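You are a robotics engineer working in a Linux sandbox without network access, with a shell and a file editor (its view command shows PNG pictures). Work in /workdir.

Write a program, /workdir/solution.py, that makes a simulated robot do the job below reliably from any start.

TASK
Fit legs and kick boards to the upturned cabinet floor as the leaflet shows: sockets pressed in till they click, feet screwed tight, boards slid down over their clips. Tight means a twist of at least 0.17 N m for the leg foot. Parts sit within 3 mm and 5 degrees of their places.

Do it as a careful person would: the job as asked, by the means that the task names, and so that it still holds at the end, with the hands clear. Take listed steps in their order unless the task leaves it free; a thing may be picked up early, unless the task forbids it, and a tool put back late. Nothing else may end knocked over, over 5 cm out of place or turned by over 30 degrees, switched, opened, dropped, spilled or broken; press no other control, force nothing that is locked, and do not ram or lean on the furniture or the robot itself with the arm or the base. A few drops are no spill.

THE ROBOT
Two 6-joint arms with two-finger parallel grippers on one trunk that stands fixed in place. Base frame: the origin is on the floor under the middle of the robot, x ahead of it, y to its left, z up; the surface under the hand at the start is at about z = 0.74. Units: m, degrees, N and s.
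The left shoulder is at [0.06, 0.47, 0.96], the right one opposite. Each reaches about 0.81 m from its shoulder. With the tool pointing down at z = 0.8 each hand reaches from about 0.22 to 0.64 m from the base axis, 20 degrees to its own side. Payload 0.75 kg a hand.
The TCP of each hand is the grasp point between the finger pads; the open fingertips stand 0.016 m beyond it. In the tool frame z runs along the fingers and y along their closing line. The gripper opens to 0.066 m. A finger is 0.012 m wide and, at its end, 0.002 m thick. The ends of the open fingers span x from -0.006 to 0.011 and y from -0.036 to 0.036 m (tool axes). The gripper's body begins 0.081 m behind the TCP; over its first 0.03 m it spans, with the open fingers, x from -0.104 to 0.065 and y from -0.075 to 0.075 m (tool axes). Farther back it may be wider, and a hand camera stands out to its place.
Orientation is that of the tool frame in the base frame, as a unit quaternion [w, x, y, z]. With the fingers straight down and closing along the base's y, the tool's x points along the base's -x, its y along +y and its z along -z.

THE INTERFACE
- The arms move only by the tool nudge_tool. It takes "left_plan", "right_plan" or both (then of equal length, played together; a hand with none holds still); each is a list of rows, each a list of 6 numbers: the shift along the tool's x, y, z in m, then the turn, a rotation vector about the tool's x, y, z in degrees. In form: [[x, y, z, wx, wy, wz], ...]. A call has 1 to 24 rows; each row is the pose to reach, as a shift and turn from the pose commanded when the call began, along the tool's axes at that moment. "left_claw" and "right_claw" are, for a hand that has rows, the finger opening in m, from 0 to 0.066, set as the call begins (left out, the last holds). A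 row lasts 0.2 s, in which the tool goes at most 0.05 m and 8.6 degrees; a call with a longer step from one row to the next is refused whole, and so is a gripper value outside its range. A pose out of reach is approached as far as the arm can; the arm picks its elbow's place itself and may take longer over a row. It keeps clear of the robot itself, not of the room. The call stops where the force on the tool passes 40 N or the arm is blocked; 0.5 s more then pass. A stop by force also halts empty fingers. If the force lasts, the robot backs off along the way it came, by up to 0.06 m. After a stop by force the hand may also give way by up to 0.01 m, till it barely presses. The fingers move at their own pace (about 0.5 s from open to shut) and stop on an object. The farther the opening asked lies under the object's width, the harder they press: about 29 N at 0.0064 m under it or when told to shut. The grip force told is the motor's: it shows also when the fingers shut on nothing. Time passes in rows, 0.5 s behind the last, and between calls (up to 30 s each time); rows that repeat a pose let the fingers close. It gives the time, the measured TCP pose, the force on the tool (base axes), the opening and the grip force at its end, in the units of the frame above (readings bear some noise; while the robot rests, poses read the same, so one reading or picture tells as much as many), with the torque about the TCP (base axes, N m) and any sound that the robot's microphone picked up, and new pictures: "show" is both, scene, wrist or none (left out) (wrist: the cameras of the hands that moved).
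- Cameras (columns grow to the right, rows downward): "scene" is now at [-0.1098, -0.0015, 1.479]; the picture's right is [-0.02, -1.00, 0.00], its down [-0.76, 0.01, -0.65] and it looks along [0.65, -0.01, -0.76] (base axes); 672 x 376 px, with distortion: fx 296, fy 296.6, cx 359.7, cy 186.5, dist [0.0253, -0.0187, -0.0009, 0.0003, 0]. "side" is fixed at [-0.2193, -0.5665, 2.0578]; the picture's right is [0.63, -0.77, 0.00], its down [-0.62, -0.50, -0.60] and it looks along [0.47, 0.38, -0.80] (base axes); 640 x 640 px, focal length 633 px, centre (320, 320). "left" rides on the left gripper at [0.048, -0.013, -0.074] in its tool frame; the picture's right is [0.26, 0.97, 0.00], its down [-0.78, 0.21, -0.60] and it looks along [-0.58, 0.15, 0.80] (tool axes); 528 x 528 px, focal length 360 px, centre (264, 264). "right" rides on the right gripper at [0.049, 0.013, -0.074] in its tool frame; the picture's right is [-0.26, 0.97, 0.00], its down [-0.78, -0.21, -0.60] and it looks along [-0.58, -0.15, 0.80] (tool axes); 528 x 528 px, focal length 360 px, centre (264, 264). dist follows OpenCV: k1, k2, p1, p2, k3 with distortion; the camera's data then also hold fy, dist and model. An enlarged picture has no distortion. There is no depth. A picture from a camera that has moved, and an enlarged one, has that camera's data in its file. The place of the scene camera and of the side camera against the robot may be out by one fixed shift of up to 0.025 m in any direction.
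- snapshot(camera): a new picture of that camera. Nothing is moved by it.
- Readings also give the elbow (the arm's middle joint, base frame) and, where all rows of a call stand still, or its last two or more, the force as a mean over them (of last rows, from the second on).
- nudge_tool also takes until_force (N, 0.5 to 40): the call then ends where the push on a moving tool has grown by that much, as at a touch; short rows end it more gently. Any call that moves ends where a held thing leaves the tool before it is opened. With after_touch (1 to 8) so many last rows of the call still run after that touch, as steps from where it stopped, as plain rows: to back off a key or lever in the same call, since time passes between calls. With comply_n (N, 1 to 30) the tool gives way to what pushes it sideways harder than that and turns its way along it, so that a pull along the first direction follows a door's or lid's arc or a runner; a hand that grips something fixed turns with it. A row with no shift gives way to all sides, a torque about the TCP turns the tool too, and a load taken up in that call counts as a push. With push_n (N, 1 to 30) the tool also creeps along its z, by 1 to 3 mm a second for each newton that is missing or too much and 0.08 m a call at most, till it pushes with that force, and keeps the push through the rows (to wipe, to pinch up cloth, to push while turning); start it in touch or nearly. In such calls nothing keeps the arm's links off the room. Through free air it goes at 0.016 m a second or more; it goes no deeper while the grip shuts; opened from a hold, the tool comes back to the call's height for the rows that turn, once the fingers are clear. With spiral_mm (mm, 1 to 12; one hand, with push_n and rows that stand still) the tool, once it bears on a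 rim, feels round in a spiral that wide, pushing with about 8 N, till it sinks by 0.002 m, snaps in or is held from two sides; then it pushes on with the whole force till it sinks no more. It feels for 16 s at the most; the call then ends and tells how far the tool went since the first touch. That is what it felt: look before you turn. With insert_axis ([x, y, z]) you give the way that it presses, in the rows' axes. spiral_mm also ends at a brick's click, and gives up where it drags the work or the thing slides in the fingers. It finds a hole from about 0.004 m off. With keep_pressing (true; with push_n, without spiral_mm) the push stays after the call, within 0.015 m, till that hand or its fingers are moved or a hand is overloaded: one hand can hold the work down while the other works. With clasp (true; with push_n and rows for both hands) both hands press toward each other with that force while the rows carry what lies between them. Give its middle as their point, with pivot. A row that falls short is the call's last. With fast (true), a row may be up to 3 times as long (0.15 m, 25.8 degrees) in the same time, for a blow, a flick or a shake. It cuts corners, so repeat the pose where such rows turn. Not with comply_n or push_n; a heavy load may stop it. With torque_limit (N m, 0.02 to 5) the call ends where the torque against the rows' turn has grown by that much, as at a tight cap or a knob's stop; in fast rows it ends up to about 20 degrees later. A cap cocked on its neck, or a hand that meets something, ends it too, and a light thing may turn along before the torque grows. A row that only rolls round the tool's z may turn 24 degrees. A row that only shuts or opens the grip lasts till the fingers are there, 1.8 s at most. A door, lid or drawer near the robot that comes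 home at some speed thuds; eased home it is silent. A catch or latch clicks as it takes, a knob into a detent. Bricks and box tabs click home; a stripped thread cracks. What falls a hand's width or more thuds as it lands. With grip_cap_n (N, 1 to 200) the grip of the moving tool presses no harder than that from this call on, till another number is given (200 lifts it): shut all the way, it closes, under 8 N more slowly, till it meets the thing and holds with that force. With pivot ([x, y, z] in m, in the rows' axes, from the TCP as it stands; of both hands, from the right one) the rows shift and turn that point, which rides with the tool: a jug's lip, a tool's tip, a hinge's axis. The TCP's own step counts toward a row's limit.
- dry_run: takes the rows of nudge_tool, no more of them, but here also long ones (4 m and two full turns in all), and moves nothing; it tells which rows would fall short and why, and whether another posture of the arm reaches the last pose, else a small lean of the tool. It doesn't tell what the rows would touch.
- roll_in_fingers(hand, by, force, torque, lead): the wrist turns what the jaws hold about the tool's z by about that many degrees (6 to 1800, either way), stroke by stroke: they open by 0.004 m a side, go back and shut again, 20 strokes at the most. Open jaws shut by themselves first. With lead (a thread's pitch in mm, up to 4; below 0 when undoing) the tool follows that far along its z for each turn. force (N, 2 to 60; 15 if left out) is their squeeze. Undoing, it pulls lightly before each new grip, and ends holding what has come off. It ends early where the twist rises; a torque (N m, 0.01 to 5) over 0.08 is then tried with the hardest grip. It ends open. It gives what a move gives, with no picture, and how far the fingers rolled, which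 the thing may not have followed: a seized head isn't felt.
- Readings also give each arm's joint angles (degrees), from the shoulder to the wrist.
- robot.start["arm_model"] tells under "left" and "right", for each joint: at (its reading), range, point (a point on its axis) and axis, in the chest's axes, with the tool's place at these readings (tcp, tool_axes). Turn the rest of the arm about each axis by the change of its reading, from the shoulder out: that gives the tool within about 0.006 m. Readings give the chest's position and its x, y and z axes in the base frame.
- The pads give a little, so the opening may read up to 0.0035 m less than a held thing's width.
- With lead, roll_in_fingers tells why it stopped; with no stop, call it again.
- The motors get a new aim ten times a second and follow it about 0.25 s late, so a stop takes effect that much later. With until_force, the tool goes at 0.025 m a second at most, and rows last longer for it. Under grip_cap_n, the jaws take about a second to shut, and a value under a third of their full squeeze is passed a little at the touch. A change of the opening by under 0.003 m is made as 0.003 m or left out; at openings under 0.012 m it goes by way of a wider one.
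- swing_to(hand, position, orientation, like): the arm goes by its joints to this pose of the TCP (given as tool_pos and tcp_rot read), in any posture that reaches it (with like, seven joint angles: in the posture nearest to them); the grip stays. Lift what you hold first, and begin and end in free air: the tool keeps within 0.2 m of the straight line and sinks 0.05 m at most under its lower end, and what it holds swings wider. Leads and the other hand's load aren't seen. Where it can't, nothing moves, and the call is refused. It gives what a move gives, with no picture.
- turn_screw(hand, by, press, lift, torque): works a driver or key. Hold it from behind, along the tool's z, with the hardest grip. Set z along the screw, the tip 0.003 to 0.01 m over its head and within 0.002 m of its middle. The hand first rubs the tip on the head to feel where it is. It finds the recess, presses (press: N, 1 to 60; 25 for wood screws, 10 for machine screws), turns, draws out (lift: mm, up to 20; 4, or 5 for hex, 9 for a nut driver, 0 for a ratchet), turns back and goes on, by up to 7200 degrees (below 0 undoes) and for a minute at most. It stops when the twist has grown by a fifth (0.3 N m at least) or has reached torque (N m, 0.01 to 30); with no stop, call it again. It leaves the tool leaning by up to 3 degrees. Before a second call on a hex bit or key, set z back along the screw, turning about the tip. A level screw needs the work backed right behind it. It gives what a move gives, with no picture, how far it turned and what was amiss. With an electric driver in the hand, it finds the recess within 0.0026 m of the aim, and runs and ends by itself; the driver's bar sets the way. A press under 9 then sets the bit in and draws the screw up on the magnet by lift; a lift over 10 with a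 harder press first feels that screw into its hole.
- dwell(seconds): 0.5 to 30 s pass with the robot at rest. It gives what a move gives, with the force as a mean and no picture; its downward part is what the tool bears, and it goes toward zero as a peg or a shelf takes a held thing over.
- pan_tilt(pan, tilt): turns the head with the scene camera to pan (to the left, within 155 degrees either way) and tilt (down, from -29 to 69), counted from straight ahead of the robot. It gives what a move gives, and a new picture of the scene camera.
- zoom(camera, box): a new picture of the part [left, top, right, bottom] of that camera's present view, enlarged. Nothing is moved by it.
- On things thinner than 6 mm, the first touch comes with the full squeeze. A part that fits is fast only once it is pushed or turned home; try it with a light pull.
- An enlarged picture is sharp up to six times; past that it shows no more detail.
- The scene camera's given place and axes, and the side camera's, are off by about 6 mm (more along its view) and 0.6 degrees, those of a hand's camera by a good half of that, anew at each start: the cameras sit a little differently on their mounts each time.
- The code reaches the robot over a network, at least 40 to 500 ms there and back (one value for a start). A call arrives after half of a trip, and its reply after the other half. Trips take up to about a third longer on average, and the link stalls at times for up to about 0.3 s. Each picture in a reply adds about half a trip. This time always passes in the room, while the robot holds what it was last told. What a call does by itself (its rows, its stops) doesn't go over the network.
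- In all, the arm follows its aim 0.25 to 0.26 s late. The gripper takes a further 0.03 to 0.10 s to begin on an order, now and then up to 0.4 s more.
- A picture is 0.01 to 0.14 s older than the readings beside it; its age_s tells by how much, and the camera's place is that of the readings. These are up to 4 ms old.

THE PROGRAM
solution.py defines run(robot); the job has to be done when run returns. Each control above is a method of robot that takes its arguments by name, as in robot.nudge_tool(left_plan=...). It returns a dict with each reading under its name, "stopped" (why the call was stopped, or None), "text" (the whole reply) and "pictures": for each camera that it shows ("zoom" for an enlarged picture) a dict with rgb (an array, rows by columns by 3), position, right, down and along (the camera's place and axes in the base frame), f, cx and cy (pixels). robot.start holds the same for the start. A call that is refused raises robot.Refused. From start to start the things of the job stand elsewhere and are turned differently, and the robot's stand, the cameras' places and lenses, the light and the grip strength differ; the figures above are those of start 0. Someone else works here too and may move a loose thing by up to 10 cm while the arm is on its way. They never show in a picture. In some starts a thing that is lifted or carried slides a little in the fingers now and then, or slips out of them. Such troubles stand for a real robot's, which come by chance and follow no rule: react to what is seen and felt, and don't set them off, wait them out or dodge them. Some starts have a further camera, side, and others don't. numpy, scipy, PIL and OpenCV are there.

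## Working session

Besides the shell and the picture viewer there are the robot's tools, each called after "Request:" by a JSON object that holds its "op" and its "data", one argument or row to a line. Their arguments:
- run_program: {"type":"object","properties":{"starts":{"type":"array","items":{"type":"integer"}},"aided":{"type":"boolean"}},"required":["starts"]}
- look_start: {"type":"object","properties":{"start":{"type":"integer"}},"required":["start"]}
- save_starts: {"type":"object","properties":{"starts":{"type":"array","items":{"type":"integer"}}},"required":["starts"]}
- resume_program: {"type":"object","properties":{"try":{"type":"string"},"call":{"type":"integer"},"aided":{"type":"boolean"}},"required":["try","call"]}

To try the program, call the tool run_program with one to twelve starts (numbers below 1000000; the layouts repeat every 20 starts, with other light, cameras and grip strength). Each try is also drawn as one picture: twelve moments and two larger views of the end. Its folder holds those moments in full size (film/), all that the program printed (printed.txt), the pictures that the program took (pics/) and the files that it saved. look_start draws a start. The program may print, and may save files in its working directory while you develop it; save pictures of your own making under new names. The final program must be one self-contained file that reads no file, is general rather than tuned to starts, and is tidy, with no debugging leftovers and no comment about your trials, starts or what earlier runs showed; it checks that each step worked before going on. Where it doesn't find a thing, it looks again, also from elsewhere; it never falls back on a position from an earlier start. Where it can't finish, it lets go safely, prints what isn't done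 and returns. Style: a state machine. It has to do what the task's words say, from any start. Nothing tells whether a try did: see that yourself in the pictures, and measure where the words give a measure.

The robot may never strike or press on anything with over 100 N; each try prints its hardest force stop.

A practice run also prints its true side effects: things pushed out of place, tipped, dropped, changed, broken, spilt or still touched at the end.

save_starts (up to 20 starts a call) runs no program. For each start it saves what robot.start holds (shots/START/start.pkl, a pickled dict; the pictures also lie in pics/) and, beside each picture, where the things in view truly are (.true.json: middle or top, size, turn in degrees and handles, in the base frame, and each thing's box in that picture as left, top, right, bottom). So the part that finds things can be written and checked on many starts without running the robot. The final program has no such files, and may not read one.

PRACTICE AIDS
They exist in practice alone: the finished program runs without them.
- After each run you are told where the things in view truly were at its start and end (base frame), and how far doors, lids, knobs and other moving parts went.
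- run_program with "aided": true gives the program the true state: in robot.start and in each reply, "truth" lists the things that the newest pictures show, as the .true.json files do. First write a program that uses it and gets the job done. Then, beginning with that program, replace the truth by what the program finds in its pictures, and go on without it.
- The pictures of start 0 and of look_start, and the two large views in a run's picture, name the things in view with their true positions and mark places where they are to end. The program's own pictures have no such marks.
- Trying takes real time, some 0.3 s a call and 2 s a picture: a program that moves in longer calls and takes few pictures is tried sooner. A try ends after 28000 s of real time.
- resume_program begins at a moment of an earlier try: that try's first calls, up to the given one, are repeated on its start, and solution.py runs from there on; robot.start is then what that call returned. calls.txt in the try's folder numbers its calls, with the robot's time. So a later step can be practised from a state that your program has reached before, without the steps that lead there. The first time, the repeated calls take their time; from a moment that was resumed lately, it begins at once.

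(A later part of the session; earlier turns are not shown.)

```bash
cd /workdir && sed -n 1,420p src/p8_skills.py
```

```text
# ---------------------------------------------------------------- skills

ROOM = 40 * MM
PITCH = 3 * MM
TIGHT_TWIST = 0.33
FINE_BLURS = 1.5, 1.0, 0.5, 0.3, 0.2
STAGGER = 13 * MM
SNAP_FORCES = 12, 18, 24, 29, 34


class Hand(Arm):
    """An arm at work among the things on the bench.

    Fine moves steer the load, whose pose in the tool is the hold, or else the bare tool.
    The nose is the point of it that matters most.
    """

    def __init__(self, robot, side):
        super().__init__(robot, side)
        self.world = self.load = self.width = None
        self.hold, self.nose = np.eye(4), PAD
        self.bias, self.parked = np.zeros(6), False

    # Moving about

    def room(self, path):
        """The clearance of the hand and its load in each of these postures."""
        tools = self.tool_at(path)
        gaps = arm_clearance(self.world, self, tools, self.opening, [self.load], most=ROOM)
        if self.load:
            points = apply(tools @ self.hold, self.load.kind.skin)
            gaps = np.minimum(gaps, clearance(self.world, points, [self.load], most=ROOM))
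        return gaps

    def crowding(self, path):
        if np.isnan(path).any():
            return np.inf
        gaps = self.room(path)
        return np.mean((1 - gaps / ROOM) ** 4) + 10 * (gaps < 3 * MM).sum()

    def exposure(self, path):
        """The cost of bearing a load high, or near the bench's edge, from where it would fall far."""
        if not self.load or np.isnan(path).any():
            return 0.0
        middles = apply(self.tool_at(path) @ self.hold, self.load.kind.shape.middle[None])[:, 0]
        return np.mean(0.03 * self.world.brink(middles) + 0.1 * np.maximum(middles[:, 2] - 0.87, 0))

    def ascent(self, joints, height):
        """The freest way up from a posture."""
        tool = self.tool_at(joints)
        rises = np.linspace(0, 1, 7)[:, None] * (height - tool[2, 3])
        if rises[-1] < 5 * MM:
            return joints[None]
        inward = (self.shoulder - tool[:3, 3]) * [1, 1, 0]
        ways = [self.solve(np.array([pose(rise * (UP + lean * unit(inward))) @ tool for rise in rises]), SLACK)
                for lean in (0, 0.3, 0.7, 1.2)]
        ways.append(joints - rises / np.linalg.norm(inward) * [0, 1, 0, 0, 0, 0])
        stretches = [max(0, 1 - way[-1, 2] / (28 * DEG)) for way in ways]
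        return ways[np.argmin([self.crowding(way) + self.exposure(way) + 0.01 * k + 0.3 * stretches[k] for k, way in enumerate(ways)])]

    def travel(self, goal, claw=None):
        """Go to a posture over the top of everything."""
        if np.isnan(goal).any():
            raise Trouble(f"the {self.side} arm cannot reach that far")
        options, self.parked = [], False
        for height in (0.9, 0.95, 1.0, 1.06):
            up, down = self.ascent(self.joints, height), self.ascent(goal, height)
            tucked = [np.r_[way[-1, 0], self.rest[1:3], 0, self.rest[4], way[-1, 5]] for way in (up, down)]
            for via in ([], tucked[1:], tucked):
                corners = np.array([up[-1], *via, down[-1]])
                crowding = self.crowding(np.linspace(corners[:-1], corners[1:], 14).reshape(-1, 6)) * len(corners)
                options.append((crowding + 0.002 * len(options), [*up[1:], *np.repeat(corners, 2, 0), *down[-2::-1]]))
                if crowding < 0.002:
                    break
            if min(option[0] for option in options) < 0.02:
                break
        self.follow(min(options, key=lambda option: option[0])[1], claw)

    def lift(self, height=0.04):
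        """Go straight up as far as the arm reaches, and with a load till that is out of what it stands in."""
        if self.load:
            self.load.frame = self.frame
            tops = [thing.corners[:, 2].max() for thing in self.world.touching(self.load) if thing.kind is not CARDS]
            height = max(height, max(tops, default=0) + 0.012 - self.load.corners[:, 2].min())
        path = self.solve(np.array([raised(self.tool, rise) for rise in np.arange(6 * MM, height + 3 * MM, 6 * MM)]), SLACK)
        self.follow([self.joints, *itertools.takewhile(lambda joints: np.isfinite(joints[0]), path)])

    def park(self):
        if not self.parked:
            self.travel(self.rest)
            self.swing(self.rest)
            self.parked = True

    def grasp(self, claw):
        self.send([self.aim] * 4, claw)

    # Fine moves

    @property
    def frame(self):
        return self.tool @ self.hold

    def postures(self, frames):
        joints = self.solve(np.asarray(frames) @ inverse(self.hold), SLACK)
        if np.isnan(joints).any():
            raise Trouble(f"the {self.side} arm cannot reach that far")
        return joints

    def stroke(self, frame, distances, way=-1, force=0.0, along=UP):
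        """Aims that lead through these distances from a pose, going away (1) or toward it (-1)."""
        joints = self.postures([pose(distance * along) @ frame for distance in (*distances, distances[-1] + 5 * MM)])
        rates = joints[-1] - joints[-2]
        self.sense = way * np.sign(rates) * (abs(rates) > 0.075 * DEG)
        return [one + self.lead(one, self.sense) + self.bias + self.yield_to(one, -force * along, self.tip(frame))
                for one in joints[:-1]]

    def glide(self, frames):
        """Aims that lead smoothly through these poses."""
        joints = self.postures(frames)
        senses = np.clip(np.gradient(joints, axis=0) / (0.6 * DEG), -1, 1)
        return [one + self.lead(one, sense) + self.bias for one, sense in zip(joints, senses)]

    def tip(self, frame):
        return apply(frame, self.nose[None])[0]

    def offset(self, frame):
        """How far the nose lies and is turned from where this pose would have it."""
        return np.r_[self.tip(self.frame) - self.tip(frame), pose_step(self.frame @ inverse(frame))[3:]]

    def sunk(self, frame):
        return -self.offset(frame)[2]

    def astray(self, frame, by=4 * MM):
        return np.linalg.norm(self.offset(frame)[:2]) > by

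    def under(self, frame):
        """This pose, moved level to where the nose now is."""
        return pose(self.offset(frame)[:3] * [1, 1, 0]) @ frame

    def learn(self, frame, gain):
        errors = np.nan_to_num(self.solve(frame @ inverse(self.hold), SLACK) - self.joints)
        bias = self.bias + gain * errors
        self.bias = bias / max(1, abs(bias).max() / (2.5 * DEG))

    def learn_line(self, frame, gain):
        """Learn from the nose's level offset and turn alone."""
        offset = self.offset(frame)
        self.learn(pose(-offset[:3] * [1, 1, 0]) @ spun(self.frame, self.tip(self.frame), turn("z", -offset[5] / DEG)), gain)

    def line_up(self, frame, distance, within, tries, along=UP):
        """Dip toward a pose again and again, learning where to aim, till the nose stops on its line."""
        goal = pose(distance * along) @ frame
        for _ in range(tries):
            self.send(self.stroke(goal, [8 * MM] * 2, 1, along=along)
                      + self.stroke(goal, np.array([7, 5.5, 4, 2.5, 1, 0, 0, 0]) * MM, along=along))
            offset, first = self.offset(goal), not self.bias.any()
            lever = self.load.kind.shape.high[0] if self.load else 0.02
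            aligned = np.linalg.norm([*np.cross(offset[:3], along), offset[:3] @ along / 3, offset[5] * lever]) < within
            self.learn(goal, 0.9 if first else 0.3 if aligned else 0.5)
            if aligned:
                break

    # Taking and leaving

    def sight(self, thing):
        """Measure a resting thing from close by, trying the poses in which it looks alike from afar."""
        kind, shape, world = thing.kind, thing.kind.shape, self.world
        view, others = self.look(thing.corners, 20 * MM), screens(world.things, thing)
        guesses = [thing.frame]
        if kind in (CLIPS, TRIMS) and not thing.seat:
            guesses += turned(shape, thing.frame, (90, 180, 270) if kind.upright(thing.frame) else (180,))
        if kind is TRIMS and not kind.upright(thing.frame):
            guesses += turned(shape, thing.frame, (90, 180, 270), thing.frame[:3, 2])
        if kind in (FEET, *BOARDS) and kind.upright(thing.frame) and not world.on_floor(thing):
            guesses.append(raised(thing.frame, 2 * BENCH_Z + POCKET - 2 * thing.corners[:, 2].min()))
        step = 1.5 * MM / np.linalg.norm((thing.corners - thing.middle)[:, :2], axis=1).max() / DEG
        found = [locate(shape, view, turned(shape, guess, np.arange(-4, 5) * step), disc(15 * MM, 1.2 * MM), LEVEL, others, 2)
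                 for guess in guesses]
        leaning = [fit_leaning(shape, frame, view, others) for frame, share in found if share > 0.2]
        frame, share = max(found + [(frame, share - 0.07) for frame, share in leaning], key=lambda one: one[1])
        if 0.25 < share < 0.55:
            ray = (thing.middle - view.eye) / (thing.middle - view.eye)[2]
            heights = np.outer(np.arange(-14, 15, 3.5) * MM, ray)
            perched = locate(shape, view, [frame], (heights[:, None] + disc(7 * MM, 1.2 * MM)).reshape(-1, 3), FREE, others, 6)
            frame, share = perched if perched[1] > max(share + 0.15, 0.55) else (frame, share)
        if share < 0.36:
            world.dismiss(thing)
            raise Trouble(f"a {kind.name} is not where it was")
        if kind is FEET:
            frame = frame @ turn("z", -pose_step(inverse(thing.frame) @ frame)[5] / DEG)
        thing.frame = by_bore(frame, view, others) if kind is POSTS else frame

    def approach(self, pick):
        """Hover over a thing and measure it; whether it lies as the pick supposes."""
        before = pick.thing.frame
        self.travel(self.solve(backed(before @ pick.approach, HOVER)), pick.opening)
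        self.sight(pick.thing)
        return (np.array(gap(before, pick.thing.frame)) < (6 * MM, 6 * DEG)).all()

    def take(self, pick):
        """Close on a thing from the hover above it."""
        goal = pick.thing.frame @ pick.approach
        self.bias, back = np.zeros(6), unit(UP - goal[:3, 2])
        within = (pick.opening - pick.width) / 6
        self.line_up(goal, 22 * MM, within, 3, back)
        self.send(self.stroke(goal, np.array([17, 12, 8, 5, 3, 1.5, 0, 0, 0]) * MM, along=back))
        if self.offset(goal)[:3] @ back > 5 * MM:
            raise Trouble(f"the fingers did not get down beside the {pick.thing.kind.name}")
        if np.linalg.norm(self.offset(goal)[:3] * [1, 1, 0.7]) > within:
            self.learn(goal, 0.6)
            self.line_up(goal, 0, within, 2, back)
        self.grasp(0)
        if abs(self.opening + 0.6 * MM - pick.width) > 3 * MM:
            self.grasp(pick.opening)
            raise Trouble(f"the fingers did not close on the {pick.thing.kind.name}")
        self.load, self.width, self.nose = pick.thing, pick.width, np.zeros(3)
        self.load.loosen()
        self.hold = step_pose(pose_step(inverse(self.tool) @ goal) * [1, 0, 1, 0, 1, 0]) @ inverse(pick.grip)

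    def relabel(self, change):
        """Take the load to lie turned by this change, under which it looks alike."""
        self.hold, self.load.origin = self.hold @ change, self.load.origin @ change

    def unload(self):
        thing, self.load.frame = self.load, self.frame
        self.load, self.hold, self.nose = None, np.eye(4), PAD
        return thing

    def check_load(self):
        if self.load and self.opening < self.width - 6 * MM:
            lost = self.unload()
            self.world.things.remove(lost)
            raise Trouble(f"a {lost.kind.name} slipped out of the fingers")

    def measure_load(self):
        """Find how the load lies in the fingers, between which it may slide and swivel; give the view of it."""
        self.check_load()
        shape, tool, frame = self.load.kind.shape, self.tool, self.frame
        view, pad = self.look(apply(frame, shape.corners)), apply(tool, PAD[None])[0]
        tool, frame = self.tool, self.frame
        shifts = disc(12 * MM, 1.2 * MM)[:, [0, 2, 1]] @ tool[:3, :3].T
        merit, found, share = -np.inf, frame, 0.0
        for angles in (range(-9, 10, 3), [*range(-36, -9, 3), *range(12, 37, 3)]):
            for angle in angles if share < 0.55 else ():
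                guess = spun(frame, pad, step_pose(np.r_[0, 0, 0, tool[:3, 1] * angle * DEG]))
                fit = locate(shape, view, [guess], shifts, FREE, tries=2, blurs=FINE_BLURS)
                moved = pose_step(pose(-PAD) @ inverse(tool) @ fit[0] @ inverse(self.hold) @ pose(PAD))
                doubt = abs(moved) @ [4, 15, 3, 0.3, 0.15, 0.3 * (self.load.kind is not FEET)]
                if fit[1] - doubt > merit:
                    merit, (found, share) = fit[1] - doubt, fit
        if share < 0.33:
            raise Trouble(f"the {self.load.kind.name} was not made out in the fingers")
        self.hold, self.load.frame = inverse(tool) @ found, found
        return view

    def feel_load(self, balked=False):
        """Check the load after a touch. A long one swivels easily, and one that balks may have slid: these are measured again."""
        if balked or self.load.kind in (*BOARDS, TRIMS):
            self.measure_load()
        self.check_load()

    def let_go(self):
        """Open the fingers and draw them up from the load."""
        self.unload()
        self.grasp(self.width + 10 * MM)
        self.lift(0.035)

    def set_down(self, frame):
        """Stand the load on a free spot."""
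        thing, self.nose = self.load, np.zeros(3)
        self.travel(self.postures(raised(frame, 0.03)))
        self.check_load()
        with contextlib.suppress(Trouble):
            self.measure_load()
        self.bias = np.zeros(6)
        self.line_up(frame, 5 * MM, 2.5 * MM, 2)
        self.send(self.stroke(frame, np.array([3.5, 2, 0.5, -1, -2.5, -2.5]) * MM))
        self.let_go()
        thing.frame, thing.score = frame, 0.6

    def abandon(self):
        """Lower the load onto whatever is under it, and let go."""
        height = apply(self.frame, self.load.kind.shape.corners)[:, 2].min() - BENCH_Z
        with contextlib.suppress(Trouble):
            self.send(self.stroke(self.frame, -np.linspace(0, height, 20)), until_force=6)
        self.let_go()

    def withdraw(self):
        """Get clear of whatever the hand is at. A foot on its thread is let go, and so is a load that does not come up."""
        with contextlib.suppress(Trouble):
            self.check_load()
        if not self.load:
            self.send([self.aim] * 4, self.opening + 8 * MM, grip_cap_n=200)
            return self.lift()
        if self.load.kind is FEET and any(post.distance(self.frame[None, :3, 3])[0] < -7 * MM for post in self.world.all(POSTS)):
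            return self.let_go()
        try:
            self.lift()
        except Trouble:
            self.let_go()

    # Fitting

    def viewpoint(self, entry, guide, mouth):
        """A posture near the entry in which the hand's camera sees most of a guide's mouth past the load."""
        if self.load.kind in BOARDS:
            moves = np.array(list(itertools.product(range(-100, 101, 25), (-20, -40, -60, -90, 30), (16, 30, 75)))) * MM
            moves = moves @ entry[:3, :3].T
        else:
            moves = np.array(list(itertools.product(*[(0, -20, 20, -45, 45)] * 2, (16, 30)))) * MM
        tools = np.array([pose(move) @ entry for move in moves]) @ inverse(self.hold)
        joints = self.solve(tools)
        room = self.room(np.nan_to_num(joints))
        merits = -4 * np.linalg.norm(moves, axis=1) - 5 * (room < 3 * MM) - np.maximum(0.6 - room / (20 * MM), 0)
        merits[np.isnan(joints[:, 0])] = -np.inf
        for k in np.flatnonzero(merits > merits.max() - 1):
            view = self.view_from(tools[k], self.opening)
            points = apply(guide.frame, guide.kind.shape.outline(apply(inverse(guide.frame), view.eye[None])[0])[1])
            points = points[np.linalg.norm(points - mouth, axis=1) < (0.025 if guide.kind is CLIPS else 0.045)]
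            others = [(self.load.kind.shape, tools[k] @ self.hold, MM)]
            others += screens(self.world.all(FEET, POSTS), guide) * (guide.kind is CLIPS)
            merits[k] += view.clear(points, others).sum() / max(1, len(points))
        return joints[merits.argmax()]

    def measure_guide(self, guide, mouth):
        """How a guide is moved from where it should stand; a hidden clip is taken to be where its post holds it."""
        view = self.look(mouth + CORNERS * 0.035 - 0.01 * UP)
        shape, others = guide.kind.shape, screens(self.world.things, guide)
        frames = turned(shape, guide.frame, (-3, 0, 3) if guide.kind is CLIPS else (0,))
        frame, share = locate(shape, view, frames, disc(5 * MM, 1.2 * MM), FREE if guide.kind is POSTS else UPRIGHT,
                              others, blurs=FINE_BLURS[1:])
        if share < 0.25 and guide.kind is not CLIPS:
            raise Trouble(f"the {guide.kind.name} was not made out past the {self.load.kind.name}")
        return np.eye(4) if share < 0.25 else frame @ inverse(guide.frame)

    def survey_seat(self, seat):
        """Measure the load and its guides; give the load's pose at the entry that suits them best, and their mouths."""
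        start = raised(self.world.home(seat), seat.depth)
        rates, errors, mouths = [], [], []
        for guide in self.world.guides(seat):
            mouth = self.world.mouth(seat, guide)
            self.travel(self.viewpoint(start, guide, mouth))
            view = self.measure_load()
            if seat.kind is POSTS and by_bore(self.frame, view)[2, 2] < 0:
                self.relabel(flipped(POST, (1, 0, 0)))
                raise Trouble("the post is held upside down")
            moved = self.measure_guide(guide, mouth)
            mouths.append((mouth, apply(moved, mouth[None])[0]))
            firm = guide.frame[None, :2, 1] if guide.kind in BOARDS else np.eye(2)
            rates += [*firm @ np.c_[np.eye(2), np.cross(UP, mouth - start[:3, 3])[:2]], [0, 0, 0.02]]
            errors += [*firm @ (mouths[-1][1] - mouth)[:2], 0.02 * heading(moved)]
        if not mouths:
            raise Trouble(f"there is nothing to hold the {seat.kind.name}")
        x, y, angle = np.linalg.lstsq(rates, errors)[0]
        rise = np.mean([seen[2] - planned[2] for planned, seen in mouths])
        entry = shift(x, y, rise) @ spun(start, start[:3, 3], turn("z", angle / DEG))
        return entry, [(apply(inverse(start), planned[None])[0] * [1, 1, 0], seen) for planned, seen in mouths]

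    def peck(self, entry):
        """Dip the nose into its guide; whether it went in. A socket's pegs are tight from the start."""
        hint, enough = np.array((1.0, 2.3) if self.load.kind is SOCKETS else (1.5, 4.5)) * MM
        self.send(self.stroke(entry, [8 * MM] * 2, 1) + self.stroke(entry, np.arange(7, -5, -1.5) * MM)
                  + self.stroke(entry, [-5.5 * MM] * 3, force=1.0))
        self.feel_load(self.sunk(entry) <= enough)
        if hint < self.sunk(entry) <= 4.5 * MM and not self.astray(entry):
            self.send(self.stroke(self.under(entry), np.array([-1.5, -3, -4, -4, -4]) * MM - self.sunk(entry), force=3.0))
            self.feel_load()
        return self.sunk(entry) > enough and not self.astray(entry)

    def probe(self, entry, reach, guided=False):
        """Peck at an entry, and then round about it; give the pose at which the nose went in, or None.

        The aim is learnt in free air, unless the load is already in a guide.
        """
        spokes = [shift()] * 3 + [shift(reach * np.cos(angle), reach * np.sin(angle)) for angle in np.arange(5) * 0.8 * np.pi]
        for aim in np.array(spokes) @ entry:
            if not guided:
                self.line_up(aim, 3.5 * MM, 1.4 * MM, 3)
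            if self.peck(aim):
                return aim
            if guided:
                self.learn_line(aim, 0.4)
        return None

    def thread_rails(self, seat, entry, mouths, reach):
        """Bring a board in from the side and its rails over their clips in turn; give its pose at the second, or None."""
        options = []
        for (early, first), (late, second) in (mouths, mouths[::-1]):
            roll = max(STAGGER - (first[2] - second[2]), 0) / (early[0] - late[0]) / DEG
            rolled = entry @ turn("y", roll)
            cost = strain(self, raised(rolled, 0.02) @ inverse(self.hold)) + (roll / 2) ** 2
            options.append((cost, rolled, ((early, first), (late, second))))
        _, rolled, order = min(options, key=lambda option: option[0])
        for number, (self.nose, mouth) in enumerate(order):
            stage = pose(mouth - self.tip(rolled)) @ rolled
            if number == 0:
                self.send(self.stroke(stage @ seat.aside(6, 20), [12 * MM] * 3))
                self.line_up(stage @ seat.aside(3, 6), 3 * MM, 2.5 * MM, 3)
            found = self.probe(stage, reach, guided=number > 0)
            if found is None:
                return None
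        return pose(self.tip(found) - self.tip(entry)) @ entry

    def touch_boards(self, entry):
        """Set the leaning trim's tips on the boards; give the entry at the height that is felt."""
        rim = leaning(entry, -4.5, 0)
        self.line_up(rim, 5 * MM, 2 * MM, 3)
        self.send(self.stroke(rim, np.r_[3.5:-6:-1.5, -5.5, -5.5] * MM))
        self.feel_load()
        entry = raised(entry, -self.sunk(rim))
        self.send(self.stroke(rim, np.array([0, 4, 8, 8]) * MM, 1))
        return entry

    def spread_boards(self, entry, pull):
        """Draw the boards' tops apart with the leaning trim's inner walls; whether it then sinks between them."""
        start, end, upright_bias = leaning(entry, 6, 2.3), leaning(entry, -pull, 4), self.bias
        ramp = self.tip(start) - self.tip(end)
        self.line_up(raised(end, 12 * MM), 6 * MM, 1.2 * MM, 4, unit(ramp))
        self.send(self.stroke(start, np.array([12, 12, 8, 5, 2.5, 1]) * MM)
                  + self.stroke(end, np.r_[1:0:11j, 0, 0] * np.linalg.norm(ramp), along=unit(ramp)))
```

```bash
cd /workdir && sed -n 420,620p src/p8_skills.py
```

```text
                  + self.stroke(end, np.r_[1:0:11j, 0, 0] * np.linalg.norm(ramp), along=unit(ramp)))
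        self.bias = upright_bias
        self.send(self.stroke(end, np.array([0, -1.5, -3, -4, -4, -4]) * MM, force=1.5))
        return self.sunk(end) > 2 * MM

    def hook_trim(self, entry, pull):
        """Bring the trim over the boards' ends leaning, and right it on the way down; give its entry, or None."""
        self.nose = TRIM_TIPS
        self.send(self.glide([leaning(entry, -4.5, -14, lean) for lean in np.linspace(0, TRIM_LEAN, 5)]))
        for _ in range(3):
            entry = self.touch_boards(entry)
            if self.spread_boards(entry, pull):
                frames = [leaning(entry, -pull + (pull - 3) * share, 8 + 3 * share + 6 * share ** 3, TRIM_LEAN * (1 - share))
                          for share in np.linspace(0, 1, 13)]
                self.send(self.glide(frames) + self.stroke(frames[-1], np.array([-1, -2, -2]) * MM))
                self.feel_load()
                return entry if self.sunk(entry) > 10 * MM else None
            self.send(self.stroke(leaning(entry, -pull, 0), np.array([-2, 2, 8, 8]) * MM, 1))
            self.feel_load()
        return None

    def enter(self, seat):
        """Bring the load into its guides, searching wider each time; give its pose at their mouths."""
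        self.bias = np.zeros(6)
        for reach, pull in ((0.7 * MM, 4.5), (1.3 * MM, 5.5), (1.9 * MM, 6.5)):
            entry, mouths = self.survey_seat(seat)
            if seat.kind in BOARDS:
                found = self.thread_rails(seat, entry, mouths, reach)
            elif seat.kind is TRIMS:
                found = self.hook_trim(entry, pull)
            else:
                found = self.probe(entry, reach)
            if found is not None:
                return found
            self.send(self.stroke(entry, np.linspace(-self.sunk(entry), 10 * MM, 6), 1)
                      + self.stroke(entry @ seat.aside(6, 20), [10 * MM] * 2, 1))
        raise Trouble(f"the {seat.kind.name} would not go in")

    def slide(self, entry, depth, steered=False):
        """Go down along a guide, pushing harder only where it sticks; whether the depth was reached.

        If steered, the hand holds to the line within the guide's play.
        """
        step = (12 if steered else 20) * MM
        while self.sunk(entry) < depth - 2.5 * MM:
            before = self.sunk(entry)
            self.learn_line(entry, 0.4 * steered)
            for force in (0, 4, 9):
                heights = -np.linspace(self.sunk(entry), min(before + step, depth), 7)
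                self.send(self.stroke(entry, np.r_[heights, heights[-1]], force=force))
                if self.astray(entry, 6 * MM):
                    raise Trouble("the hand was pushed off its line")
                if self.sunk(entry) > min(before + 0.4 * step, depth - 2.5 * MM):
                    break
            else:
                return False
        return True

    def clicked(self):
        return "snap" in self.heard or "click" in self.heard

    def press(self, entry, depth, forces):
        """Press home, harder and harder till there is a click; give the depth that was reached."""
        line = self.under(entry)
        with contextlib.suppress(Trouble):
            for force in itertools.takewhile(lambda _: not self.clicked(), forces):
                self.send(self.stroke(line, [-depth] * 3, force=force))
        reached = self.sunk(entry)
        self.send(self.stroke(self.frame, [0] * 2))
        return reached

    def settle(self, goal):
        """Dip the load within its guides' play till it lands on this pose; a board's length counts most."""
        self.nose = apply(inverse(self.hold), PAD[None])[0]
        weights = (1, 0.3, 0) if self.load.kind in BOARDS else (0.7, 0.7, 0)
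        for _ in range(7):
            self.send(self.stroke(goal, [7 * MM] * 2, 1) + self.stroke(goal, np.array([6, 4.5, 3, 1.5, 0.3, -0.7, -0.7, -0.7]) * MM))
            if np.linalg.norm(self.offset(goal)[:3] @ goal[:3, :3] * weights) < 0.45 * MM:
                break
            self.learn_line(goal, 0.6)

    def lower(self, seat, entry):
        """Take the load down its guides along the line of this pose; give how far short of its berth it stays."""
        depth, steered = entry[2, 3] - self.world.berth(seat)[2, 3], seat.kind in (*BOARDS, TRIMS)
        if seat.kind is SOCKETS:
            self.press(entry, depth, SNAP_FORCES)
            if not self.clicked():
                raise Trouble("the socket did not click")
            return 0.0
        down = self.slide(entry, depth, steered)
        if not down:
            self.measure_load()
            ledge = self.sunk(entry)
            if ledge < depth - 6 * MM and self.probe(raised(entry, -ledge), 0.8 * MM, guided=True) is not None:
                down = self.slide(entry, depth, steered)
        if down and steered:
            self.settle(raised(entry, -depth))
        return depth - (self.sunk(entry) if steered else self.press(entry, depth, (3,)))

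    def leave(self, seat, frame):
        """Let go of the load, which stands in a seat in this pose."""
        self.check_load()
        thing = self.load
        thing.seat, thing.fast = seat, seat.kind is SOCKETS
        try:
            self.let_go()
        finally:
            thing.frame = frame

    def fit(self, seat, twin):
        """Set the load into a seat, turned by one of its symmetries."""
        self.heard = ""
        self.relabel(inverse(twin))
        short = self.lower(seat, self.enter(seat) @ seat.ease)
        if short > (40 if seat.kind is TRIMS else 3.5) * MM:
            raise Trouble(f"the {seat.kind.name} stuck on its way down")
        self.leave(seat, raised(self.world.berth(seat), short * (seat.kind is TRIMS)))

    def reseat(self, pick):
        """Lift a fitted board or trim a little, and set it down where it is at ease."""
        thing, seat = pick.thing, pick.thing.seat
        move = inverse(thing.frame) @ self.world.home(seat) @ seat.ease
        self.approach(pick)
        goal = thing.frame @ move
        self.take(pick)
        self.settle(goal)
        self.leave(seat, self.world.home(seat))

    # Making fast

    def gauge(self, thing, least=0.3):
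        """Measure how far above its seat a thing stands; NaN if it does not show there."""
        shape, home = thing.kind.shape, self.world.home(thing.seat)
        view = self.look(np.r_[thing.corners, apply(home, shape.corners)], 12 * MM)
        others = screens([other for other in self.world.things if other.seat or other.kind is not thing.kind], thing)
        heights = np.arange(-2 * MM, max(thing.frame[2, 3] - home[2, 3], thing.seat.short) + 8 * MM, 1.2 * MM)
        shifts = (disc(2.5 * MM, 1.2 * MM)[:, None] + np.outer(heights, UP)).reshape(-1, 3)
        frames = turned(shape, home, (0, -4, 4) if thing.kind is TRIMS else (0,))
        frame, share = locate(shape, view, frames, shifts, UPRIGHT, others, 4, slack=(3 * MM, 3 * DEG))
        offset = frame[:3, 3] - home[:3, 3]
        if share < least or np.linalg.norm(offset[:2]) > 5.5 * MM:
            return np.nan
        thing.frame, thing.twist = raised(home, max(offset[2], 0)), heading(inverse(home) @ frame)
        return offset[2]

    def tamp(self, thing, tool):
        """Push a thing down with the shut fingertips, and feel and see that it is home."""
        depth = thing.frame[2, 3] - self.world.home(thing.seat)[2, 3]
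        self.travel(self.postures(raised(tool, 0.03)), 0)
        self.bias, self.heard = np.zeros(6), ""
        self.line_up(tool, 6 * MM, 2 * MM, 2)
        self.slide(tool, depth)
        felt = abs(self.press(tool, depth, SNAP_FORCES if thing.kind is SOCKETS else (5, 10)) - depth) < 3.5 * MM
        self.lift()
        self.grasp(OPEN)
        rise = self.gauge(thing)
        if not (felt if np.isnan(rise) else rise < 2 * MM):
            raise Trouble(f"the {thing.kind.name} is not home")

    def turn_wheel(self, tools, squeeze):
        """Pinch a wheel so lightly that it can slip, turn it, and come back open; give the twist at the end."""
        stride = 2 if tilt_of(tools[0]) < 11 and len(tools) > 12 else 1
        aims, twist = self.glide(tools)[::stride], 0.0
        with contextlib.suppress(Trouble):
            self.send(aims[:1] * 6 + aims + aims[-1:] * 2, 0, grip_cap_n=squeeze, fast=stride > 1)
            twist = self.moment[2]
        reached = abs(self.postures(tools) - self.joints).sum(1).argmin()
        back = self.glide(tools[::-1])[len(tools) - 1 - reached::2 * stride] + self.glide(tools[[0, 0]])
        self.send([self.aim] * 3 + back, OPEN, grip_cap_n=200, fast=True)
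        self.learn(tools[0], 0.3)
        return twist

    def screw(self, foot, sweep):
        """Wind a foot down with a light pinch, and tighten it with a firm one."""
        home, swept = pose(wheel_of(self.world.home(foot.seat))), SWEEP_STEP * np.arange(len(sweep))
        hovers = raised(pose(wheel_of(foot.frame)) @ sweep, 0.03)
        first = (strain(self, hovers) + swept / 360).argmin()
        self.travel(self.postures(hovers[first]), OPEN)
        self.bias, lowest, idle, squeeze = np.zeros(6), np.inf, 0, 12
        while idle < 900 + 2 * swept[-1]:
            rise = self.gauge(foot)
            if np.isnan(rise):
                raise Trouble("the foot was not made out on its post")
            tools = raised(home @ sweep, np.maximum(rise - swept / 360 * PITCH, 0))
            if lowest == np.inf:
                descent = self.stroke(tools[first], np.array([20, 12, 6, 3, 0, 0]) * MM)
                self.send(descent + self.glide(tools[[*range(first, 0, -1), 0, 0]]))
            lowest, idle = (rise, 0) if rise < lowest - 0.7 * MM else (lowest, idle + max(swept[-1], 120))
            twist = max(self.turn_wheel(tools[:7], squeeze) for _ in range(2)) if rise < 1.2 * MM or idle > 350 else 0
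            if twist > TIGHT_TWIST and rise < 2.5 * MM:
                return self.lift()
            if twist > TIGHT_TWIST / 2:
                squeeze, idle = min(squeeze + 2, 24), idle - swept[-1] / 2
            else:
                self.turn_wheel(tools, 7 if idle > 350 else 4)
        raise Trouble("the foot would not screw down")
```

```bash
cd /workdir && cat src/p9_job.py
```

```text
# ---------------------------------------------------------------- the job

MOST_SETBACKS = 36
MOST_FETCHES = 90
ELBOW_ROOM = 0.1


class Job:
    """The state machine: each state is a method that gives the next one."""

    def __init__(self, robot):
        self.robot = robot
        self.hands = [Hand(robot, "left"), Hand(robot, "right")]
        self.head = self.world = self.pick = self.routes = self.doubted = None
        self.setbacks = self.fetches = self.searches = self.fumbles = 0
        self.urgency = {}

    def run(self, state):
        while state and self.setbacks < MOST_SETBACKS + 10:
            try:
                state = state()
            except (Trouble, self.robot.Refused, ValueError, LookupError) as trouble:
                print(f"Setback: {trouble}.")
                self.setbacks += 1
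                state = self.recover
        self.report()

    def report(self):
        done = [thing.seat for thing in self.world.things if thing.fast and thing.misfit <= 1] if self.world else []
        left = collections.Counter(seat.kind.name for seat in SEATS if seat not in done)
        print("Not done: " + ", ".join(f"{count} x {name}" for name, count in left.items()) if left else "All parts are fitted.")

    def clear_for(self, worker=None):
        """Park every hand but the one that is to work."""
        for hand in self.hands:
            if hand is not worker:
                hand.park()

    def look_at(self, thing):
        """Bring a hand's camera over a thing; give that hand."""
        hand, posture = best_lookout(self.world, self.hands, thing)
        self.clear_for(hand)
        hand.travel(posture, OPEN)
        return hand

    def urgent(self, thing):
        """Whether a loose part lies on the cabinet floor, or will be shut in by what is fitted before it."""
        world = self.world
        key = thing, thing.frame.tobytes(), world.open_seats()[0].kind
        if key not in self.urgency and world.panel.covers(thing.middle[None], 0.13)[0]:
            later, seat = world.foreseen(thing.kind)
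            now, then = (Routes(one, self.hands, seat).ease(thing) for one in (world, later))
            self.urgency[key] = now < HOPELESS and (world.on_floor(thing) or then > max(now + 6, 12))
        return self.urgency.get(key, False)

    def plan_move(self, thing, shunned=()):
        """Plan to stand a part on a free spot till its turn comes, away from these others; whether there is a way."""
        later, seat = self.world.foreseen(thing.kind)
        self.routes = Routes(later, self.hands, seat)
        self.routes.add_detours([thing], use_floor=False)
        for other in shunned:
            self.routes.onward[other.distance(apply(self.routes.spots, thing.kind.skin)).min(1) < ELBOW_ROOM] = NEVER
        cost, self.pick = self.routes.best_detour(Routes(self.world, self.hands, seat).picks([thing], (0, *SKEWS)))
        return cost < HOPELESS

    # States

    def calibrate(self):
        for hand in self.hands:
            hand.swing(hand.rest)
        self.head = Head(self.robot)
        self.world = World(calibrate(self.head, self.hands))
        for hand in self.hands:
            hand.world, hand.parked = self.world, True
        return self.survey

    def survey(self):
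        """Find what is missing with the head's camera."""
        self.clear_for()
        finder = Finder(self.head.overview(self.world.bench, 2, 3), self.world)
        finder.review()
        finder.complete()
        self.world.adopt()
        return self.search if any(map(self.world.missing, PARTS)) and self.searches < 6 else self.choose

    def search(self):
        """Look for what is still missing with the hands' cameras, from new places each time."""
        world = self.world
        self.searches += 1
        for (x, y), hand in itertools.product(((0, 0.08), (0.17, 0.1), (0.1, 0.33), (-0.1, 0.33), (0, 0.52)), self.hands):
            for joints in lookouts(hand, world.floor @ shift(x, y * hand.sign), 3)[self.searches % 3:][:1]:
                if any(map(world.missing, PARTS)):
                    self.clear_for(hand)
                    hand.travel(joints, OPEN)
                    Finder(hand.look(), world).add(PARTS, 0.42, lying=True)
        world.adopt()
        return self.choose

    def confirm(self):
        """Look closely at a part that showed only faintly, and search for it if it is not there."""
        thing = next(thing for thing in self.world.loose(*PARTS) if thing.faint)
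        thing.faint = False
        hand = self.look_at(thing)
        try:
            hand.sight(thing)
        except Trouble:
            return self.search
        return self.choose

    def choose(self):
        """Settle what to do next, and with which hand."""
        world, seats = self.world, self.world.open_seats()
        if self.doubted:
            return self.inspect
        if any(thing.faint for thing in world.loose(*PARTS)):
            return self.confirm
        if world.unfinished():
            return self.fasten
        if not seats or self.fetches >= MOST_FETCHES:
            return self.finish
        urgent = [thing for thing in world.loose(*PARTS) if self.urgent(thing)]
        if any(self.plan_move(thing) for thing in urgent if thing.kind is not seats[0].kind):
            return self.fetch
        things = world.loose(seats[0].kind)
        for group, seat in itertools.product(([thing for thing in things if thing in urgent], things), seats):
            if group:
                self.routes = Routes(world, self.hands, seat)
                cost, self.pick = self.routes.best_pick(group)
                if cost < HOPELESS:
                    return self.fetch
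        return self.unblock

    def unblock(self):
        """Move a loose part that keeps the hands from the next one or its seat; failing that, look for the next one afresh."""
        world, seat = self.world, self.world.open_seats()[0]
        things = world.loose(seat.kind)
        self.setbacks += 1
        for thing in things:
            ends = thing, Thing(seat.kind, world.home(seat))
            points = np.concatenate([apply(end.frame, seat.kind.skin) for end in ends])
            gaps = {other: other.distance(points).min() for other in world.loose(*PARTS) if other.kind is not seat.kind}
            near = sorted((other for other in gaps if gaps[other] < 0.9 * ELBOW_ROOM), key=gaps.get)
            helps = Routes(world.without(near), self.hands, seat).ease(thing) < HOPELESS
            if helps and any(self.plan_move(other, ends) for other in near):
                return self.fetch
        self.setbacks += 3
        if not things:
            world.phantoms, self.searches = [], 0
        for thing in things:
            world.dismiss(thing)
        raise Trouble(f"no {seat.kind.name} was found that a hand can fit")

    def fetch(self):
        pick, hand = self.pick, self.pick.arm
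        self.fetches += 1
        self.clear_for(hand)
        if not hand.approach(pick):
            return self.choose
        hand.take(pick)
        hand.lift()
        hand.measure_load()
        return self.deliver

    def deliver(self):
        """Fit the load, unless it is not its turn or another grip would do much better."""
        hand, routes, thing = self.pick.arm, self.routes, self.pick.thing
        if routes.world is not self.world or routes.extra[self.pick.index] >= 1:
            return self.put_down
        grip = inverse(hand.hold)
        costs = routes.fitting_costs(hand, grip[None], np.array([hand.width]), [thing])[:, 0]
        if costs.min() > REGRIP + 1 and costs.min() > min(routes.set_down(hand, grip, hand.width, thing)[0], HOPELESS):
            return self.put_down
        self.doubted = routes.seat
        hand.fit(routes.seat, routes.twins[costs.argmin()])
        if thing.kind not in (SOCKETS, FEET):
            rise = hand.gauge(thing)
            if np.isnan(rise):
                return self.check
            thing.fast = rise < 2 * MM
        self.doubted = None
        return self.check

    def put_down(self):
        """Stand the load on a free spot, or else where it came from."""
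        hand = self.pick.arm
        self.fumbles += 1
        if self.fumbles > 3:
            hand.abandon()
        else:
            spot = self.routes.set_down(hand, inverse(hand.hold), hand.width, hand.load)[1]
            hand.set_down(hand.load.origin if spot is None else spot)
        return self.check

    def fasten(self):
        """Screw or push home the part that stands in its seat."""
        world = self.world
        thing = world.unfinished()[0]
        thing.tries += 1
        if thing.kind is SOCKETS and thing.tries % 3 == 0:
            thing.loosen()
            return self.choose
        if thing.askew or thing.kind in BOARDS:
            self.routes = Routes(world, self.hands, thing.seat)
            self.pick = self.routes.best_shift(thing)
            return self.adjust
        hand, how = (best_sweep if thing.kind is FEET else best_push)(world, self.hands, thing)
        self.clear_for(hand)
        self.doubted = thing.seat
        (hand.screw if thing.kind is FEET else hand.tamp)(thing, how)
        thing.frame, thing.fast, self.doubted = world.home(thing.seat), True, None
        return self.check

    def adjust(self):
        """Move a fitted board or trim within its play."""
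        hand, thing = self.pick.arm, self.pick.thing
        self.clear_for(hand)
        hand.reseat(self.pick)
        if hand.gauge(thing) > 2 * MM:
            raise Trouble(f"the {thing.kind.name} is not home")
        thing.fast = True
        return self.check

    def inspect(self):
        """Look closely at a seat where something went wrong: is a part in it, and if not, are its guides there?"""
        world, seat, self.doubted = self.world, self.doubted, None
        part = next((thing for thing in world.things if thing.seat is seat), Thing(seat.kind, world.berth(seat), seat))
        elsewhere = part not in world.things and self.pick.thing in world.loose(seat.kind) and not self.pick.thing.covers(part.middle[None])[0]
        for thing in [part] * (not elsewhere) + [guide for guide in world.guides(seat) if guide.kind in (POSTS, *BOARDS)]:
            rise = self.look_at(thing).gauge(thing, 0.3 if thing in world.things else 0.56)
            if np.isnan(rise):
                world.things = [other for other in world.things if other is not thing]
            elif thing is part:
                world.things = [other for other in world.things if other is not part and (other.seat or other.kind is not part.kind)]
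                world.things.append(part)
                part.fast = rise < 2 * MM and part.kind not in (SOCKETS, FEET)
                break
        return self.check

    def check(self):
        """See where the cabinet floor lies now, and whether the loose things are still in their places."""
        world, self.fumbles = self.world, 0
        self.clear_for()
        finder = Finder(self.head.overview(world.bench, 1, 2), world)
        finder.find_floor()
        for thing in world.all(*BOARDS, TRIMS):
            if thing.fast or thing.seat and thing.kind in BOARDS:
                Finder(self.head.look(thing.corners, 0.02), world).judge(thing)
        changed = finder.review() or any(map(world.missing, PARTS))
        return self.finish if self.setbacks >= MOST_SETBACKS else self.survey if changed else self.choose

    def recover(self):
        """Get the working hand free, and remember the pose in which things went wrong."""
        if not self.world:
            return self.calibrate if self.setbacks < 4 else None
        for hand in (hand for hand in self.hands if not hand.parked):
            self.world.failures.append((hand, hand.tool_at(hand.wanted)))
            hand.withdraw()
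        if any(hand.load for hand in self.hands):
            return self.put_down
        return self.finish if self.setbacks >= MOST_SETBACKS else self.check

    def finish(self):
        self.clear_for()


def run(robot):
    job = Job(robot)
    job.run(job.calibrate)
```

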